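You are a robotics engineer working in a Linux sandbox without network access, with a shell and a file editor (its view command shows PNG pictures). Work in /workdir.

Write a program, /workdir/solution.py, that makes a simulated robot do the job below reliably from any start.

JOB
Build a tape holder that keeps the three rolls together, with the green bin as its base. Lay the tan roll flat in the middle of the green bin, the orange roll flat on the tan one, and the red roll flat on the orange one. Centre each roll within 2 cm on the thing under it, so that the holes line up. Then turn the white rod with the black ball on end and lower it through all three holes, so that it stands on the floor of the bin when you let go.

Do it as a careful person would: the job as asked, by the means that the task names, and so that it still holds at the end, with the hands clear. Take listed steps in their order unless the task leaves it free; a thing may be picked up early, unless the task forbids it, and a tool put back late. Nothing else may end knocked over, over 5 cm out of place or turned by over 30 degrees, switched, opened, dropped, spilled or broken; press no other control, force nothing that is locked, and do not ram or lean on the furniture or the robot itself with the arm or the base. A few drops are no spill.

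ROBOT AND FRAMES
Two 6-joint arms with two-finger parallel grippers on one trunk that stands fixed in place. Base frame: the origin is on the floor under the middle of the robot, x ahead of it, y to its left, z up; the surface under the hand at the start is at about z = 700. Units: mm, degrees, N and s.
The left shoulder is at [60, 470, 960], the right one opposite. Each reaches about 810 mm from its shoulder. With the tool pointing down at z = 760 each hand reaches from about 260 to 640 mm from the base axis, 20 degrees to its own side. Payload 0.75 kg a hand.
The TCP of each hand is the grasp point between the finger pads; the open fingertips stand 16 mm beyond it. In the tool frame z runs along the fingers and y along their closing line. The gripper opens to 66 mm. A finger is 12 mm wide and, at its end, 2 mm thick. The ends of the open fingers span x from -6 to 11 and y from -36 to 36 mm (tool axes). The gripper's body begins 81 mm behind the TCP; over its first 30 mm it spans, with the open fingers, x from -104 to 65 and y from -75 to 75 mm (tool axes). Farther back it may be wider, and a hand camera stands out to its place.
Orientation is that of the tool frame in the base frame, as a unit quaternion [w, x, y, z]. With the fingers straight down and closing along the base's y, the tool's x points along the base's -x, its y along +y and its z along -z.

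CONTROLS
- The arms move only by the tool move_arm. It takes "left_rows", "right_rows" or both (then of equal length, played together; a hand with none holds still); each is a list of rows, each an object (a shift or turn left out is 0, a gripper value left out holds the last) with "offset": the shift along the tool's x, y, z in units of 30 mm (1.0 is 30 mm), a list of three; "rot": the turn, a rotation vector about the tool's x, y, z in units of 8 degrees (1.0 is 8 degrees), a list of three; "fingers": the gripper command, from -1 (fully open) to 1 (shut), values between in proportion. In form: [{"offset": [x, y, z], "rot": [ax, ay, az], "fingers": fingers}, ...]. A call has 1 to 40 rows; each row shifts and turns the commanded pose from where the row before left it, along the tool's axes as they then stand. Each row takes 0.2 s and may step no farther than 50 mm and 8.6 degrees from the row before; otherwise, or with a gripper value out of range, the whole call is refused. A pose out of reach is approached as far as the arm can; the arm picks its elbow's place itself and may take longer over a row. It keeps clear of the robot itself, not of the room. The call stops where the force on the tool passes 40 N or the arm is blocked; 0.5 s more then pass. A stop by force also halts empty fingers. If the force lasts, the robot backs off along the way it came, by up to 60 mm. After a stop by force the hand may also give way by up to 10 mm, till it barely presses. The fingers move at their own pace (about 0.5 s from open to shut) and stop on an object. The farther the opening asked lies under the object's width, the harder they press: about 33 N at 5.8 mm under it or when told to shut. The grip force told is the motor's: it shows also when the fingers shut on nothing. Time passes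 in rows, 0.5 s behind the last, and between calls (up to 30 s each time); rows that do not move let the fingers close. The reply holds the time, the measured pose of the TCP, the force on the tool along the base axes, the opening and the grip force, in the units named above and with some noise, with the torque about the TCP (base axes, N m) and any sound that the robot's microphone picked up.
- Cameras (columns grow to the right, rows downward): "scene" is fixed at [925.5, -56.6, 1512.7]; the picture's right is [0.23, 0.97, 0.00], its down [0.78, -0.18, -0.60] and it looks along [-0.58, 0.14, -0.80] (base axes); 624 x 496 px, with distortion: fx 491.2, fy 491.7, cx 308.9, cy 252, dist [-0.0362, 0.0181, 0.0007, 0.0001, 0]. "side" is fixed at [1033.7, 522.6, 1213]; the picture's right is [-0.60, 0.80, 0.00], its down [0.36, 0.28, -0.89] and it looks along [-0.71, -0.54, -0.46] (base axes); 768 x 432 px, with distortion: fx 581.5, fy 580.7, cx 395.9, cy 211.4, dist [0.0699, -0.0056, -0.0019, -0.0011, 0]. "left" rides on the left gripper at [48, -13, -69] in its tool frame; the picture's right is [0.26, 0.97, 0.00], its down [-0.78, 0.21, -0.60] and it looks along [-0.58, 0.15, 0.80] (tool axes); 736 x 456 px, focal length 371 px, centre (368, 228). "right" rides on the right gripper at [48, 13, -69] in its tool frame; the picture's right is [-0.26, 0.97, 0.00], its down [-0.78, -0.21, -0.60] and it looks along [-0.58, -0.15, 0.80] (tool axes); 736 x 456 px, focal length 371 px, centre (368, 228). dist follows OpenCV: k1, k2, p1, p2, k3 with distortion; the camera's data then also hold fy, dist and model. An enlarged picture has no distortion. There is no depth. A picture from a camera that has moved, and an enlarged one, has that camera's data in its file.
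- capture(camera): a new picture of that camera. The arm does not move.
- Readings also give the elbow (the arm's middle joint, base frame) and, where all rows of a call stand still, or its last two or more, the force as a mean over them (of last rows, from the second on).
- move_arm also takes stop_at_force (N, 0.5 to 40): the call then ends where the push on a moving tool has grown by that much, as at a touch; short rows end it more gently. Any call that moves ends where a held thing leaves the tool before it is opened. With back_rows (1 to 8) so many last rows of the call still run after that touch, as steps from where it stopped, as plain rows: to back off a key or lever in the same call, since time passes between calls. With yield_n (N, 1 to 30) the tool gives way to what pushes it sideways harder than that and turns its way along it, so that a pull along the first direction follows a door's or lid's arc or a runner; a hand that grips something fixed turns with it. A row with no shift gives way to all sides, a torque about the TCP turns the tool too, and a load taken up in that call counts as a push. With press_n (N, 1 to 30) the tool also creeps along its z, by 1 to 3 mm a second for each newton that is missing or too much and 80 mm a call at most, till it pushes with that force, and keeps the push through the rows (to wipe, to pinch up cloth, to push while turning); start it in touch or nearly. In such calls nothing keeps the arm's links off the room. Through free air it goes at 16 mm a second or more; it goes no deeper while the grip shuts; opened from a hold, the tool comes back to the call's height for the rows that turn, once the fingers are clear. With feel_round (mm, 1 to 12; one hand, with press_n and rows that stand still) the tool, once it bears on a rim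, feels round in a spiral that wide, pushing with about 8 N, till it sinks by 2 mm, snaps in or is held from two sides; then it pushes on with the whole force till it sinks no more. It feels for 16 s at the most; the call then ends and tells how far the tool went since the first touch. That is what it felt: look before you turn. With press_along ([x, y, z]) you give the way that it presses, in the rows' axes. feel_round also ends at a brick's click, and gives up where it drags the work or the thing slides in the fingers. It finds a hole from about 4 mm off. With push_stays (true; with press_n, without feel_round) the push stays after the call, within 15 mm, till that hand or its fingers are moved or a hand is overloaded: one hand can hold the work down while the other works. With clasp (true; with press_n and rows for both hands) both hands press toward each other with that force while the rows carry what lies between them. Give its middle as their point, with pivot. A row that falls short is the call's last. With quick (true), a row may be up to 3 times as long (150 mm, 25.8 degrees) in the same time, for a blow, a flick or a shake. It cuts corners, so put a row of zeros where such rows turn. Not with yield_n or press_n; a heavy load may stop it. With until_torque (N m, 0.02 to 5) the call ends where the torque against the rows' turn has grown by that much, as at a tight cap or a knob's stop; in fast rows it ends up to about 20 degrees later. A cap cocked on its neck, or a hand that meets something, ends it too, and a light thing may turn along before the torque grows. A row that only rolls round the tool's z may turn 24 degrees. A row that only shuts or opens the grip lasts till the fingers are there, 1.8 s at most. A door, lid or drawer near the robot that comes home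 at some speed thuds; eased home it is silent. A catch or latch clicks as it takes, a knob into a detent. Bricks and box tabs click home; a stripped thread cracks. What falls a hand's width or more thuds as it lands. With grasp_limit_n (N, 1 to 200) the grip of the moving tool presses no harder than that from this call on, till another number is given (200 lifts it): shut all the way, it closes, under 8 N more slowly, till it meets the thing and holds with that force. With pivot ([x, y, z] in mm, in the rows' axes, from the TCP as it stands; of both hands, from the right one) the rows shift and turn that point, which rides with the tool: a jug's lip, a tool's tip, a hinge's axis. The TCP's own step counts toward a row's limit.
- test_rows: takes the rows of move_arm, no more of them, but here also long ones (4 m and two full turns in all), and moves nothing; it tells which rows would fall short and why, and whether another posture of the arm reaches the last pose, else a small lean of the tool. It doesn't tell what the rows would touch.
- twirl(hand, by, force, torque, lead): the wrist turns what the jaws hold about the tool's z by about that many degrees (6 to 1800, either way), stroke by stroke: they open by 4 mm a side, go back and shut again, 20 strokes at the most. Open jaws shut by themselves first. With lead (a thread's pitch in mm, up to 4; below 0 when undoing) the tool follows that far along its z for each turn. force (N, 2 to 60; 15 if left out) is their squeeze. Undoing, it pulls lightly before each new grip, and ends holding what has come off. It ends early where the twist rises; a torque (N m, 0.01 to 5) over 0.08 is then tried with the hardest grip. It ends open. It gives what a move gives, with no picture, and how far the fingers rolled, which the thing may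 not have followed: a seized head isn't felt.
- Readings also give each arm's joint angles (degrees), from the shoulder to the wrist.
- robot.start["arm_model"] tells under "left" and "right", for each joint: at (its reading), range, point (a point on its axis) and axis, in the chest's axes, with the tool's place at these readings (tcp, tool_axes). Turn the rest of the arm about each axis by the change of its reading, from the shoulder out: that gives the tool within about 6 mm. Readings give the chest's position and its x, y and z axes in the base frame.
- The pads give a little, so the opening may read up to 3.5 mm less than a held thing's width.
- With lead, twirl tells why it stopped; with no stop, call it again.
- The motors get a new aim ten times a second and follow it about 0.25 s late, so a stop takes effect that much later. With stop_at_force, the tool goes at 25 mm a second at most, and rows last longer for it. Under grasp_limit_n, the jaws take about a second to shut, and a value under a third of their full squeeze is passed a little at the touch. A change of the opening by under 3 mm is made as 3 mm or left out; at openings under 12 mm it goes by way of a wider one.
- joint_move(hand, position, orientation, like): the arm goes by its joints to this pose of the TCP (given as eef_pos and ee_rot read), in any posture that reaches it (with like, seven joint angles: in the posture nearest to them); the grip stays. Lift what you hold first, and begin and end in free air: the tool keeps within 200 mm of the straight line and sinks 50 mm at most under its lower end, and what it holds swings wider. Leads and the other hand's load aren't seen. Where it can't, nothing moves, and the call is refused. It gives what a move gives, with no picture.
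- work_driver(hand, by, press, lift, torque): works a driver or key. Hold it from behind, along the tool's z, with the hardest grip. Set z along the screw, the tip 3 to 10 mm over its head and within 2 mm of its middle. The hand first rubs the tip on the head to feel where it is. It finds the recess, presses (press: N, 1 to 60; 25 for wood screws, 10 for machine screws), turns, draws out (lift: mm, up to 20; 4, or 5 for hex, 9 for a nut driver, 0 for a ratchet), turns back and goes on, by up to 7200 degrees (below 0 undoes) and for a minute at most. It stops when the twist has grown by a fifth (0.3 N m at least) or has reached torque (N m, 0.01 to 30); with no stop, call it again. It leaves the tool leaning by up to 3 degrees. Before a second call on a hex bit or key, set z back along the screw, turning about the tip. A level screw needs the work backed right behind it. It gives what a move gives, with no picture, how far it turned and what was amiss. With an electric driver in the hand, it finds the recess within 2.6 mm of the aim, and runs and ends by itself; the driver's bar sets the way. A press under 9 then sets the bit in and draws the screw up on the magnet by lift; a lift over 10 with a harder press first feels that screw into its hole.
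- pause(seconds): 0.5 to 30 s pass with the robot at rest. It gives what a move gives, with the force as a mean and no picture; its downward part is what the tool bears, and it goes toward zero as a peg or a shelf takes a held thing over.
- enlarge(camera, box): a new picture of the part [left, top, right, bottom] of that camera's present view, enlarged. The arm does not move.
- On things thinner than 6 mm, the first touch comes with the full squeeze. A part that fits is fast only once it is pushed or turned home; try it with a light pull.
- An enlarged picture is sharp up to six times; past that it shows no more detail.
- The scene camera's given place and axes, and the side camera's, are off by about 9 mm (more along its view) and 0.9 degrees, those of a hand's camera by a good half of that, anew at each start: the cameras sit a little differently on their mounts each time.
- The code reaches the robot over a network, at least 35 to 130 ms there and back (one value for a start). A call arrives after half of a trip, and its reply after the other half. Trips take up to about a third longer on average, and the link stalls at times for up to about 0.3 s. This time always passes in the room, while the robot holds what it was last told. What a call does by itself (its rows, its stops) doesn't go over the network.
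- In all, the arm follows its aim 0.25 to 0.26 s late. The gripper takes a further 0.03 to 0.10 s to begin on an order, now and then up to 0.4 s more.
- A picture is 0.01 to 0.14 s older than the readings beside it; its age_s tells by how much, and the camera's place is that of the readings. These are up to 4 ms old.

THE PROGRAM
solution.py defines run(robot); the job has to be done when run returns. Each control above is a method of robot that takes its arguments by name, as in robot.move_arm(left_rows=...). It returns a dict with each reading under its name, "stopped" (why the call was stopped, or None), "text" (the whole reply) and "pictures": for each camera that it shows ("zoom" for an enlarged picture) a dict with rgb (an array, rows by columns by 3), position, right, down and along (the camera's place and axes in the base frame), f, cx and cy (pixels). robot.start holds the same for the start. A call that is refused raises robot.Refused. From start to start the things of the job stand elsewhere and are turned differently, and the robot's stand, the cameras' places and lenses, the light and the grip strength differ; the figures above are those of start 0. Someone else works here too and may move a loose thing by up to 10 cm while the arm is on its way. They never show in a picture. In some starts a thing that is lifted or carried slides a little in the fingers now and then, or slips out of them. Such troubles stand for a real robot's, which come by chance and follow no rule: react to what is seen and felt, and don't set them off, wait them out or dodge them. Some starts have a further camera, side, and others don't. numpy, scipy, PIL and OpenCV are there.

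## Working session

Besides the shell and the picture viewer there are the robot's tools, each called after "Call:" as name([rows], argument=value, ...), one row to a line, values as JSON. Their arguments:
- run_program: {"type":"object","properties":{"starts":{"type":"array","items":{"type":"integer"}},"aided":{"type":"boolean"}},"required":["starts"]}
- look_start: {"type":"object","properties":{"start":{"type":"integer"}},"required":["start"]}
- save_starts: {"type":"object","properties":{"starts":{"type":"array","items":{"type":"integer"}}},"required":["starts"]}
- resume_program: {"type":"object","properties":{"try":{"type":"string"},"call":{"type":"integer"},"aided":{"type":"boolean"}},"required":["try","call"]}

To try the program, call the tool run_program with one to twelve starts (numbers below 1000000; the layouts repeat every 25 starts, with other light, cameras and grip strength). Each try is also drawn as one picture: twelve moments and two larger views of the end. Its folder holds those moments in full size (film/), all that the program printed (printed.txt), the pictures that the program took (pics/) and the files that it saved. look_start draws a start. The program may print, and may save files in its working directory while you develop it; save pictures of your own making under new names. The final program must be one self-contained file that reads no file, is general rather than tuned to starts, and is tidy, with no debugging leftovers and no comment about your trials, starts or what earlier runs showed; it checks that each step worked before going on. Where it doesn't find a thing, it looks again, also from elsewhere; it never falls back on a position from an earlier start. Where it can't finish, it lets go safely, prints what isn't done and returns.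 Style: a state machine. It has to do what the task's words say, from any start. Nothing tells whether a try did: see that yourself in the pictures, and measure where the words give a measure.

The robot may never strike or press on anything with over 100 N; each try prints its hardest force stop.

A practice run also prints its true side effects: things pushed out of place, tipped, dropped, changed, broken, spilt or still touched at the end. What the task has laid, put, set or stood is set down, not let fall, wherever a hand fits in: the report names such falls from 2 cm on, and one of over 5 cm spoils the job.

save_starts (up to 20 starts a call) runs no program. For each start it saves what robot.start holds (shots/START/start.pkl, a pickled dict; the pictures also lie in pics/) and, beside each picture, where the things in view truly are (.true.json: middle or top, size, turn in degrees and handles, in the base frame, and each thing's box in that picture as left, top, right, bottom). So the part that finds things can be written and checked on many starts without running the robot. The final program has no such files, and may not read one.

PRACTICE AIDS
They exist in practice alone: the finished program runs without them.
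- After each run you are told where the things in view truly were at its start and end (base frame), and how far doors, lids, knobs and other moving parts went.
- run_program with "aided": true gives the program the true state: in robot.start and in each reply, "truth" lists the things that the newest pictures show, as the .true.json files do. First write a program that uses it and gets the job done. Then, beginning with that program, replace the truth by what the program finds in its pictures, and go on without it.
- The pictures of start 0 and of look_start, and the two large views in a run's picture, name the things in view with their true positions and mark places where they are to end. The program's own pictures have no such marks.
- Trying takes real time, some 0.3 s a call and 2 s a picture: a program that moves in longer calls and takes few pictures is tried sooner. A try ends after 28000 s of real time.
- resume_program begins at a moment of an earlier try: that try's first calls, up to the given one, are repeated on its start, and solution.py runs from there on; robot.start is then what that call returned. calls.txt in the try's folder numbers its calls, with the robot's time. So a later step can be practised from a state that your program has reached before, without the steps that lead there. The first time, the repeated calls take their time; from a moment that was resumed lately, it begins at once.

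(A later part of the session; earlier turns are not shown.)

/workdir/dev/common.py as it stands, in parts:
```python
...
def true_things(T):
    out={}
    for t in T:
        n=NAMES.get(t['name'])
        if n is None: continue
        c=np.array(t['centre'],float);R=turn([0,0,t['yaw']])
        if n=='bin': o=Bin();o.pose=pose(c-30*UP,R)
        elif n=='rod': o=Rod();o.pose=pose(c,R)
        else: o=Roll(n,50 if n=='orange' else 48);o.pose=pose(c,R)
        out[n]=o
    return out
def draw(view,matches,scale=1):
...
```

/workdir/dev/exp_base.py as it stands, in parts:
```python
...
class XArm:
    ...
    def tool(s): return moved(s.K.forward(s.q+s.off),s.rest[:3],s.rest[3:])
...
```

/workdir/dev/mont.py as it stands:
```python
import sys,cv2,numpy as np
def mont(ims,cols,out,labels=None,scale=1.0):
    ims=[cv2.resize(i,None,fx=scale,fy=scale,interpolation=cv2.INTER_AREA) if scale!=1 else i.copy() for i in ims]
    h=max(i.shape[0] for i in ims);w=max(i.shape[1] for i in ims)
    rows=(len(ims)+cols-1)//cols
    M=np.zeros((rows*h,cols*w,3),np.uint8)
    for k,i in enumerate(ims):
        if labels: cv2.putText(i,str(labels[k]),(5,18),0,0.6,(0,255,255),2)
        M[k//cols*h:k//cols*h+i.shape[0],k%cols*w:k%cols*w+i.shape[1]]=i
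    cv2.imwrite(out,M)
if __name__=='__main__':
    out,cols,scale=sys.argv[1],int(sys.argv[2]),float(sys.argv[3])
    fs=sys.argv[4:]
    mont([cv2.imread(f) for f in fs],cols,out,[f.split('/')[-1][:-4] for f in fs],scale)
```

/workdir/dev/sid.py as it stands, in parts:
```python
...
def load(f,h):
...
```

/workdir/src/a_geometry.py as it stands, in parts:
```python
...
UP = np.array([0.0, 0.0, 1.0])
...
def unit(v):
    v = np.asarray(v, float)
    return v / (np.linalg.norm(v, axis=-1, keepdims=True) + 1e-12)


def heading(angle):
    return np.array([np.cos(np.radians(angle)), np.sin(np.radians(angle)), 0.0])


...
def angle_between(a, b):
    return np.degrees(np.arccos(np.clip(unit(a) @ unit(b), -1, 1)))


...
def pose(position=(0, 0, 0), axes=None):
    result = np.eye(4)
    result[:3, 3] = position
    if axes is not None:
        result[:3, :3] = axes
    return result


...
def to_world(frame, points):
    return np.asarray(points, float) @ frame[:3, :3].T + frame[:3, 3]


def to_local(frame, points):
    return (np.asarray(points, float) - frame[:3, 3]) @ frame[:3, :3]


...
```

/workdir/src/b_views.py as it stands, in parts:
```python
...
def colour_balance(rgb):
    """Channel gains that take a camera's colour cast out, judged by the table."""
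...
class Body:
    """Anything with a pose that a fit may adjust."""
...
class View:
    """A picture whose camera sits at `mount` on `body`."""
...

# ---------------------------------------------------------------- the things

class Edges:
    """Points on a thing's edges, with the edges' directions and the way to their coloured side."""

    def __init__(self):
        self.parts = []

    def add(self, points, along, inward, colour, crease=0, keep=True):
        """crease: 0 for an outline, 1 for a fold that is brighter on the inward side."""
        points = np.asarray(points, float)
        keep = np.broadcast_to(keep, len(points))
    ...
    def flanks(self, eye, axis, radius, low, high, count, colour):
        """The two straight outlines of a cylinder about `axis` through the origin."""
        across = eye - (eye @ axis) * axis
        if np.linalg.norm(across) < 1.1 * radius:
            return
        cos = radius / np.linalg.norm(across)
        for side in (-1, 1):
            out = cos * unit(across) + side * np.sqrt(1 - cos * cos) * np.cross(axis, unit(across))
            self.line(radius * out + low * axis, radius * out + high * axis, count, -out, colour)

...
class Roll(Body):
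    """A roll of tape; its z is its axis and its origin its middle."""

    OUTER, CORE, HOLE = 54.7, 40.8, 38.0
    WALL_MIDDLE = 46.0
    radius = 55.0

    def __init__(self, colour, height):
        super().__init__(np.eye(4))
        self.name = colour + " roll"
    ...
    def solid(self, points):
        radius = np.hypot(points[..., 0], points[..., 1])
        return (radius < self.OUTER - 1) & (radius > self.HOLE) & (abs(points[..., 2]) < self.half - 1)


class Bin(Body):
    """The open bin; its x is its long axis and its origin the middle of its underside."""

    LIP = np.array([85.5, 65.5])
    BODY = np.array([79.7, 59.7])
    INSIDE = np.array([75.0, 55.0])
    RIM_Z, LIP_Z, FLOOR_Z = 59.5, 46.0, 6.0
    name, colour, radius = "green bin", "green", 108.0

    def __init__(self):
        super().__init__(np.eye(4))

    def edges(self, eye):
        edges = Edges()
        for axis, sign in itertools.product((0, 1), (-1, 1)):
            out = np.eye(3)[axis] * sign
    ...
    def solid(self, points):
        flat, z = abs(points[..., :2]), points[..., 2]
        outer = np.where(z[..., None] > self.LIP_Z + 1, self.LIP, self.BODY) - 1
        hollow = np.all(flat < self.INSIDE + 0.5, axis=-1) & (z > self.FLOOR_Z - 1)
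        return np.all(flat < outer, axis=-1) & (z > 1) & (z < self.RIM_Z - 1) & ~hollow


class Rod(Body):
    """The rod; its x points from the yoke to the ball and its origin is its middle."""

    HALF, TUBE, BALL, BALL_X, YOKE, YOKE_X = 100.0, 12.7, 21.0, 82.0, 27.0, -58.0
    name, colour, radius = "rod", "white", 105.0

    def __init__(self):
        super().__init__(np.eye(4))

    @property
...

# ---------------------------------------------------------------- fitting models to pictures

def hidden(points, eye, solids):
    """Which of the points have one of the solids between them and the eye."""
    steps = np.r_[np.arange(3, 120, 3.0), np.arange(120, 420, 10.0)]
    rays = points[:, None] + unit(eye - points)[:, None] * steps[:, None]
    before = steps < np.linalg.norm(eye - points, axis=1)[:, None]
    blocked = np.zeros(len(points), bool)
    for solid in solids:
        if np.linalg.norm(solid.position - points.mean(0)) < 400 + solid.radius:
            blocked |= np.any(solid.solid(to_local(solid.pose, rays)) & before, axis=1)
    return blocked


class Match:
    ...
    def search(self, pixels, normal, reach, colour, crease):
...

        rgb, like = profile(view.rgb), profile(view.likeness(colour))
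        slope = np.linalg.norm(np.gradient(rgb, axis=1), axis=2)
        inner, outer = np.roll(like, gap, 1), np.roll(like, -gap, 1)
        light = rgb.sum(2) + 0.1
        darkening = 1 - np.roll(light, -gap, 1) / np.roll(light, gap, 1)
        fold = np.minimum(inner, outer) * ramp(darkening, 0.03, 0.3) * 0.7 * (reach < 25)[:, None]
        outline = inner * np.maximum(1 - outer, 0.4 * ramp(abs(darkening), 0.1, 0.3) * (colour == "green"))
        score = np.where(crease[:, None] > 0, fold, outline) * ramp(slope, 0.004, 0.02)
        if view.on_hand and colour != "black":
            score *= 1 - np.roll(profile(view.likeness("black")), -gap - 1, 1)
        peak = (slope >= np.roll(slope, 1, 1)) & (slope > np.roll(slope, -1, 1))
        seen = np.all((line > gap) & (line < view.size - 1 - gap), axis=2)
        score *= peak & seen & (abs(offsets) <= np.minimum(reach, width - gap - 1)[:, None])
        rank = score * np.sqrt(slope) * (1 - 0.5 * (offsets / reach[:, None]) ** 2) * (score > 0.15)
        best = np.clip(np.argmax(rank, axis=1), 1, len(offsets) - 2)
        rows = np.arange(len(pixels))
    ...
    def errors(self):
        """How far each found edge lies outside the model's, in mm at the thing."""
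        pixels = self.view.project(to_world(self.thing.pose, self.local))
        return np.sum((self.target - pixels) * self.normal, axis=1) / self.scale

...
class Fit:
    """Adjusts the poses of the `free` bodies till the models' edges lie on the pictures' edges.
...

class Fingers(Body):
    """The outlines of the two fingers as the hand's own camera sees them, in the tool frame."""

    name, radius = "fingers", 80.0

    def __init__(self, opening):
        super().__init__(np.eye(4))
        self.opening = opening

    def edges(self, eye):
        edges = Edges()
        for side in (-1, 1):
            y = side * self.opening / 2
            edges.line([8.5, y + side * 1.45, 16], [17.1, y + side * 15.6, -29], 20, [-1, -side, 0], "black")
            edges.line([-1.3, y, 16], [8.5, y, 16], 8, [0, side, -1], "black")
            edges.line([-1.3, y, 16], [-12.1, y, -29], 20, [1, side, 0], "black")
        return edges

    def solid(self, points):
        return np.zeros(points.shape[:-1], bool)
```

```bash
cd /workdir; mkdir -p old; cp src/* old/; python3 - <<'EOF'
s=open('src/b_views.py').read()
i=s.index('# ---------------------------------------------------------------- the things')
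open('src/b_views.py','w').write(s[:i].rstrip()+'\n\n')
EOF
mv src/c_kin.py src/f_chain.py
cat > src/c_things.py <<'EOF'

# ---------------------------------------------------------------- the things

def box_gap(offsets, half):
    """The distance from a box about the origin; below 0 inside it."""
    beyond = abs(offsets) - half
    return np.linalg.norm(np.maximum(beyond, 0), axis=-1) + np.minimum(beyond.max(-1), 0)


def ring_gap(points, inner, outer, low, high, axis=2):
    """The distance from a hollow cylinder about one of the axes; below 0 inside it."""
    radius = np.linalg.norm(np.delete(points, axis, -1), axis=-1)
    offsets = np.stack([radius - (inner + outer) / 2, points[..., axis] - (low + high) / 2], -1)
    return box_gap(offsets, [(outer - inner) / 2, (high - low) / 2])


def circle(count):
    return np.array([heading(angle) for angle in np.arange(count) * 360 / count])


def rectangle(half, count):
    side = np.linspace(-1, 1, count)
    return np.array([p for s in side for p in ((s, -1), (s, 1), (-1, s), (1, s))]) * half


class Edges:
    """Points on a thing's edges, with the edges' directions and the way to their coloured side."""

    def __init__(self):
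        self.parts = []

    def add(self, points, along, inward, colour, crease=False, keep=True):
        """A crease is a fold within the colour that is brighter on the inward side."""
        points = np.asarray(points, float)
        keep = np.broadcast_to(keep, len(points))
        self.parts.append([np.broadcast_to(a, points.shape)[keep] for a in (points, along, inward)]
                          + [np.full(keep.sum(), colour, "U8"), np.full(keep.sum(), crease)])

    def line(self, a, b, count, inward, colour, crease=False):
        a, b = np.asarray(a, float), np.asarray(b, float)
        share = (np.arange(count)[:, None] + 0.5) / count
        self.add(a + share * (b - a), unit(b - a), inward, colour, crease)

    def flanks(self, eye, axis, radius, low, high, count, colour):
        """The two straight outlines of a cylinder about `axis` through the origin."""
        across = eye - (eye @ axis) * axis
        if np.linalg.norm(across) < 1.1 * radius:
            return
        cos = radius / np.linalg.norm(across)
        for side in (-1, 1):
            out = cos * unit(across) + side * np.sqrt(1 - cos * cos) * np.cross(axis, unit(across))
            self.line(radius * out + low * axis, radius * out + high * axis, count, -out, colour)

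    def arrays(self):
        return [np.concatenate(column) for column in zip(*self.parts)]


class Thing(Body):
    """A thing of the job. In its own frame it tells:

    edges(eye): the edges that can be seen from there.
    gap(points): how far the points are from it.
    marks(): colour, height, flat points and weight of what a picture shows when it lies flat.
    rest is the height of its origin over what it lies on; yaws are the turns that look different.
    """

    def __init__(self):
        super().__init__(np.eye(4))
        self.found = False

    def distance(self, points):
        return self.gap(to_local(self.pose, points))


class Roll(Thing):
    """A roll of tape; its z is its axis and its origin its middle."""

    OUTER, CORE, HOLE, WALL_MIDDLE = 54.7, 40.8, 38.0, 44.6
    radius, yaws = 55.0, [0]

    def __init__(self, colour, height):
        super().__init__()
        self.name, self.colour, self.rest = colour + " roll", colour, height / 2

    @property
    def tilt(self):
        return 90 - abs(90 - angle_between(self.pose[:3, 2], UP))

    def edges(self, eye):
        out = circle(72)
        along = np.cross(UP, out)
        face = UP * self.rest * np.sign(eye[2])
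        side_seen = np.sum(unit(eye - self.OUTER * out) * out, axis=1)
        edges = Edges()
        edges.add(self.OUTER * out - face, along, face, "warm", keep=side_seen > 0.05)
        edges.flanks(eye, UP, self.OUTER, 3 - self.rest, self.rest - 3, 8, "warm")
        if abs(eye[2]) > self.rest + 8:
            edges.add(self.CORE * out + face, along, out, "warm")
            edges.add(self.OUTER * out + face, along, -out, "warm", keep=side_seen < -0.02)
            edges.add(self.OUTER * out + face, along, -out, "warm", True, keep=side_seen > 0.1)
        else:
            edges.add(self.OUTER * out + face, along, -face, "warm", keep=side_seen > 0.05)
        return edges

    def gap(self, points):
        return ring_gap(points, self.HOLE, self.OUTER, -self.rest, self.rest)

    def marks(self):
        ring = circle(24)[:, :2]
        return [(self.colour, self.rest, 47 * ring, 1.0), (self.colour, self.rest, 22 * ring, -0.4),
                (self.colour, self.rest, 70 * ring, -0.4)]


class Bin(Thing):
    """The open bin; its x is its long axis and its origin the middle of its underside."""

    LIP, BODY, INSIDE = np.array([85.8, 65.8]), np.array([79.7, 59.7]), np.array([75.0, 55.0])
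    RIM_Z, LIP_Z, FLOOR_Z = 59.5, 46.5, 6.3
    name, radius, rest, yaws = "green bin", 108.0, 0.0, range(0, 180, 10)

    def edges(self, eye):
        edges = Edges()
        for axis, sign in itertools.product((0, 1), (-1, 1)):
            out, along = np.eye(3)[axis] * sign, np.eye(3)[1 - axis]
            if eye @ out < self.LIP[axis]:
                levels = [(self.LIP, self.RIM_Z - 0.6, -out, False)]
            else:
                levels = [(self.BODY, 0.5, UP, False), (self.LIP, self.LIP_Z, UP, True)]
            if eye @ out < self.INSIDE[axis] - 25:
                levels += [(self.INSIDE, self.RIM_Z - 0.8, out, True), (self.INSIDE, self.FLOOR_Z, -out, True)]
            for half, z, inward, crease in levels:
                middle, reach = out * half[axis] + UP * z, along * (half[1 - axis] - 7)
                edges.line(middle - reach, middle + reach, 22 if axis else 16, inward, "green", crease)
        for sx, sy in itertools.product((-1, 1), repeat=2):
            corner = np.r_[(self.BODY - 0.3) * (sx, sy), 0]
            if (eye[0] * sx > self.BODY[0]) != (eye[1] * sy > self.BODY[1]):
                edges.line(corner + 4 * UP, corner + 40 * UP, 6, -corner, "green")
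        return edges

    def gap(self, points):
        def block(half, low, high):
            return box_gap(points - UP * (low + high) / 2, np.r_[half, (high - low) / 2])

        outside = np.minimum(block(self.BODY, 0, self.RIM_Z), block(self.LIP, self.LIP_Z, self.RIM_Z))
        return np.maximum(outside, -block(self.INSIDE, self.FLOOR_Z, 400))

    def marks(self):
        return [("green", self.RIM_Z, rectangle(self.LIP - 6, 9), 0.7),
                ("green", self.RIM_Z, rectangle(self.LIP / 2, 4), 0.3),
                ("green", self.RIM_Z, rectangle(self.LIP + 12, 9), -0.5),
                ("green", 0, rectangle(self.BODY + 14, 9), -0.5)]


class Rod(Thing):
    """The rod; its x points from the yoke to the ball and its origin is its middle."""

    HALF, TUBE, BALL, BALL_X, YOKE, YOKE_X = 100.0, 12.7, 21.0, 82.0, 27.0, -58.0
    name, radius, rest, yaws = "rod", 105.0, 21.0, range(0, 360, 8)

    @property
    def axis(self):
        return self.pose[:3, 0]

    def point(self, x):
        return self.position + x * self.axis

    def edges(self, eye):
        axis = np.array([1.0, 0, 0])
        edges = Edges()
        edges.flanks(eye, axis, self.TUBE, self.YOKE_X + 6, self.BALL_X - 22, 30, "white")
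        middle = axis * self.BALL_X
        look = unit(eye - middle)
        cos = self.BALL / max(np.linalg.norm(eye - middle), 1.1 * self.BALL)
        first = unit(np.cross(look, axis + 1e-3))
        ring = circle(48) @ np.array([first, np.cross(look, first), look])
        out = cos * look + np.sqrt(1 - cos * cos) * ring
        edges.add(middle + self.BALL * out, np.cross(look, ring), -ring, "black", keep=abs(out[:, 0]) < 0.72)
        if 0.15 < unit(eye - axis * self.HALF)[0] and np.linalg.norm(eye - middle) < 250:
            out = np.roll(circle(32), 1, axis=1)
            edges.add(axis * self.HALF + self.TUBE * out, np.cross(axis, out), -out, "white")
        return edges

    def gap(self, points):
        tube = ring_gap(points, -self.TUBE, self.TUBE, -self.HALF, self.HALF, axis=0)
        yoke = ring_gap(points, -self.YOKE, self.YOKE - 3, -self.HALF, self.YOKE_X, axis=0)
        ball = np.linalg.norm(points - [self.BALL_X, 0, 0], axis=-1) - self.BALL
        return np.minimum.reduce([tube, yoke, np.maximum(ball, points[..., 0] - self.HALF)])

    def marks(self):
        line = np.c_[np.linspace(-50, 50, 14), np.zeros(14)]
        ball = np.array([self.BALL_X - 3, 0]) + 9 * circle(6)[:, :2]
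        return [("white", 0, line, 0.65), ("black", 0, ball, 0.35),
                ("white", 0, np.r_[line + [0, 36], line - [0, 36]], -0.65)]


class Fingers(Thing):
    """The outlines of the two fingers as the hand's own camera sees them, in the tool frame."""

    name, radius = "fingers", 80.0

    def __init__(self, opening):
        super().__init__()
        self.opening = opening

    def edges(self, eye):
        edges = Edges()
        for side in (-1, 1):
            y = side * self.opening / 2
            edges.line([8.5, y + side * 1.45, 16], [17.1, y + side * 15.6, -29], 20, [-1, -side, 0], "black")
            edges.line([-1.3, y, 16], [8.5, y, 16], 8, [0, side, -1], "black")
            edges.line([-1.3, y, 16], [-12.1, y, -29], 20, [1, side, 0], "black")
        return edges

    def gap(self, points):
        return np.ones(points.shape[:-1])

EOF
python3 - <<'EOF'
s=open('old/b_views.py').read()
i=s.index('# ---------------------------------------------------------------- fitting models');j=s.index('class Fingers')
s='\n'+s[i:j].rstrip()+'\n\n'
s=s.replace("blocked |= np.any(solid.solid(to_local(solid.pose, rays)) & before, axis=1)","blocked |= np.any((solid.distance(rays) < -1) & before, axis=1)")
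s=s.replace("score = np.where(crease[:, None] > 0, fold, outline)","score = np.where(crease[:, None], fold, outline)")
open('src/d_fit.py','w').write(s)
EOF
sed -i 's/c-30\*UP,R)$/c-30*UP,R)/; s/^        out\[n\]=o$/        o.found=True;o.t=t;out[n]=o/' dev/common.py
cat > dev/t7.py <<'EOF'
import sys;sys.path.insert(0,'/workdir/dev')
from common import *
L=pickle.load(open('runs/006_start0/log.pkl','rb'))
G=colour_balance(L[0]['r']['pictures']['left']['rgb'])
ims=[];T=None;res=[]
for e in L:
    if e['tag']=='zoom': T=true_things(e['r']['truth']).get('rod',T)
    if e['tag']=='cap' and T is not None:
        t=T.t;tool=e['tool'];c=np.array(t['centre'])
        ball=to_world(tool,[3,0,2]);
        if e['last']['left_width']>50: continue
        ax=unit(ball-c);rod=Rod();y=unit(np.cross(ax,tool[:3,1]));rod.pose=pose(ball-82*ax,np.array([ax,np.cross(y,ax),y]).T)
        v=View(e['r']['pictures']['left'],Body(tool),G,e['mount']);p0=rod.pose.copy()
        t0=time.time();F=Fit([(v,rod)],{rod:[10,10,10,8,8,8]},[8,5,3,1.5,1]);m=F.matches[0];er=m.errors();lo=m.local
        ring=lo[:,0]>99.9;tube=(lo[:,0]<61)&(np.hypot(lo[:,1],lo[:,2])<13);bl=~ring&~tube
        print(t['tilt'],'fit tilt %.1f'%np.degrees(np.arcsin(rod.axis[2])),'c err',rod.position-c,'ball',to_local(tool,rod.point(82)),'n',ring.sum(),tube.sum(),bl.sum(),'res',[round(float(np.median(er[k])),2) if k.any() else None for k in(ring,tube,bl)],F.doubt[rod][3:],'%.2fs'%(time.time()-t0))
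        ims.append(draw(v,F.matches))
mont([ims[i] for i in (0,2,3,14,15,17,19,20,22) if i<len(ims)],3,'dev/a.png',scale=.8)
EOF
python3 dev/t7.py
```

```text
0 fit tilt 0.0 c err [-0.16  0.35  0.64] ball [3.44 0.63 0.26] n 20 39 24 res [0.02, 0.0, 0.0] [5.44 5.92 0.25] 0.04s
6 fit tilt 6.0 c err [-0.01  0.4   0.58] ball [ 2.93  0.64 -0.11] n 23 51 22 res [-0.02, -0.01, 0.02] [5.39 5.88 0.86] 0.04s
28 fit tilt 25.0 c err [1.2  2.05 4.13] ball [ 0.85  0.58 -1.2 ] n 14 25 22 res [-0.02, 0.07, 0.04] [4.98 5.31 3.39] 0.04s
28 fit tilt 25.3 c err [1.19 2.33 3.07] ball [ 0.73  0.65 -1.15] n 16 30 21 res [0.02, 0.04, 0.01] [5.   5.26 3.43] 0.04s
28 fit tilt 25.2 c err [2.13 1.84 3.43] ball [ 0.74  0.66 -1.18] n 14 28 20 res [-0.01, -0.04, 0.02] [5.02 5.25 3.41] 0.04s
29 fit tilt 25.5 c err [1.69 2.31 3.55] ball [ 0.72  0.69 -1.15] n 13 22 19 res [-0.01, 0.09, 0.04] [4.96 5.29 3.46] 0.04s
29 fit tilt 26.0 c err [2.35 2.1  2.98] ball [ 0.7   0.7  -1.13] n 14 22 19 res [-0.02, 0.15, 0.04] [4.93 5.29 3.53] 0.03s
29 fit tilt 25.4 c err [1.29 2.42 2.64] ball [ 0.6   0.74 -1.02] n 16 21 19 res [0.0, 0.11, -0.01] [5.   5.26 3.45] 0.04s
29 fit tilt 25.7 c err [0.79 2.12 3.72] ball [ 0.73  0.66 -1.18] n 14 24 19 res [-0.01, 0.08, 0.04] [4.93 5.29 3.49] 0.03s
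29 fit tilt 25.4 c err [2.91 2.2  3.63] ball [ 0.58  0.62 -1.03] n 13 23 19 res [-0.01, 0.04, 0.02] [5.02 5.25 3.44] 0.04s
29 fit tilt 25.9 c err [2.37 2.32 3.43] ball [ 0.63  0.59 -1.04] n 13 23 21 res [-0.02, 0.16, 0.02] [5.   5.22 3.51] 0.03s
29 fit tilt 26.1 c err [2.31 2.1  3.57] ball [ 0.75  0.53 -1.2 ] n 13 19 24 res [-0.0, 0.03, 0.03] [4.94 5.28 3.53] 0.03s
29 fit tilt 26.0 c err [1.09 1.87 4.05] ball [ 0.74  0.57 -1.24] n 13 27 24 res [-0.02, 0.08, 0.04] [4.98 5.22 3.51] 0.04s
12 fit tilt 11.4 c err [ 0.48 -0.26  1.39] ball [ 1.65  0.61 -2.24] n 20 52 20 res [-0.01, -0.02, 0.01] [5.53 5.58 1.59] 0.04s
5 fit tilt -0.3 c err [-0.39  0.46  0.43] ball [ 1.7   0.6  -2.72] n 20 33 18 res [-0.03, -0.02, 0.02] [5.76 5.63 0.3 ] 0.04s
0 fit tilt 0.0 c err [0.07 0.63 0.9 ] ball [4.01 0.65 1.1 ] n 21 40 24 res [0.03, 0.0, -0.02] [5.73 5.64 0.24] 0.03s
0 fit tilt 0.0 c err [-0.93 -0.36  0.92] ball [4.   0.64 1.09] n 20 41 24 res [0.03, 0.0, -0.03] [5.73 5.64 0.24] 0.03s
11 fit tilt 10.4 c err [-0.27 -0.31  1.13] ball [3.09 0.55 0.57] n 21 54 23 res [-0.04, -0.01, 0.02] [5.61 5.54 1.46] 0.03s
29 fit tilt 25.9 c err [0.57 1.99 3.26] ball [1.05 0.49 0.37] n 13 26 23 res [-0.03, 0.0, 0.02] [5.2  5.02 3.5 ] 0.04s
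46 fit tilt 46.1 c err [-0.06  0.6   1.13] ball [0.04 0.29 0.19] n 2 0 33 res [-0.03, None, -0.01] [5.78 4.62 6.49] 0.03s
97 fit tilt 81.8 c err [1.58 0.4  0.47] ball [-2.42 -0.17  1.45] n 15 54 20 res [-0.01, -0.01, 0.01] [0.61 1.16 7.92] 0.04s
97 fit tilt 81.8 c err [ 0.65 -0.48  0.88] ball [-2.44 -0.14  1.47] n 16 54 19 res [-0.01, -0.01, 0.02] [0.64 1.15 7.92] 0.03s
96 fit tilt 82.1 c err [ 0.94 -0.56  0.15] ball [-2.43 -0.14  1.47] n 16 54 19 res [-0.01, -0.01, 0.02] [0.57 1.14 7.92] 0.03s
96 fit tilt 82.1 c err [ 0.91 -0.24  0.72] ball [-2.46 -0.13  1.49] n 13 54 17 res [-0.0, -0.01, 0.02] [0.62 1.13 7.92] 0.03s
```

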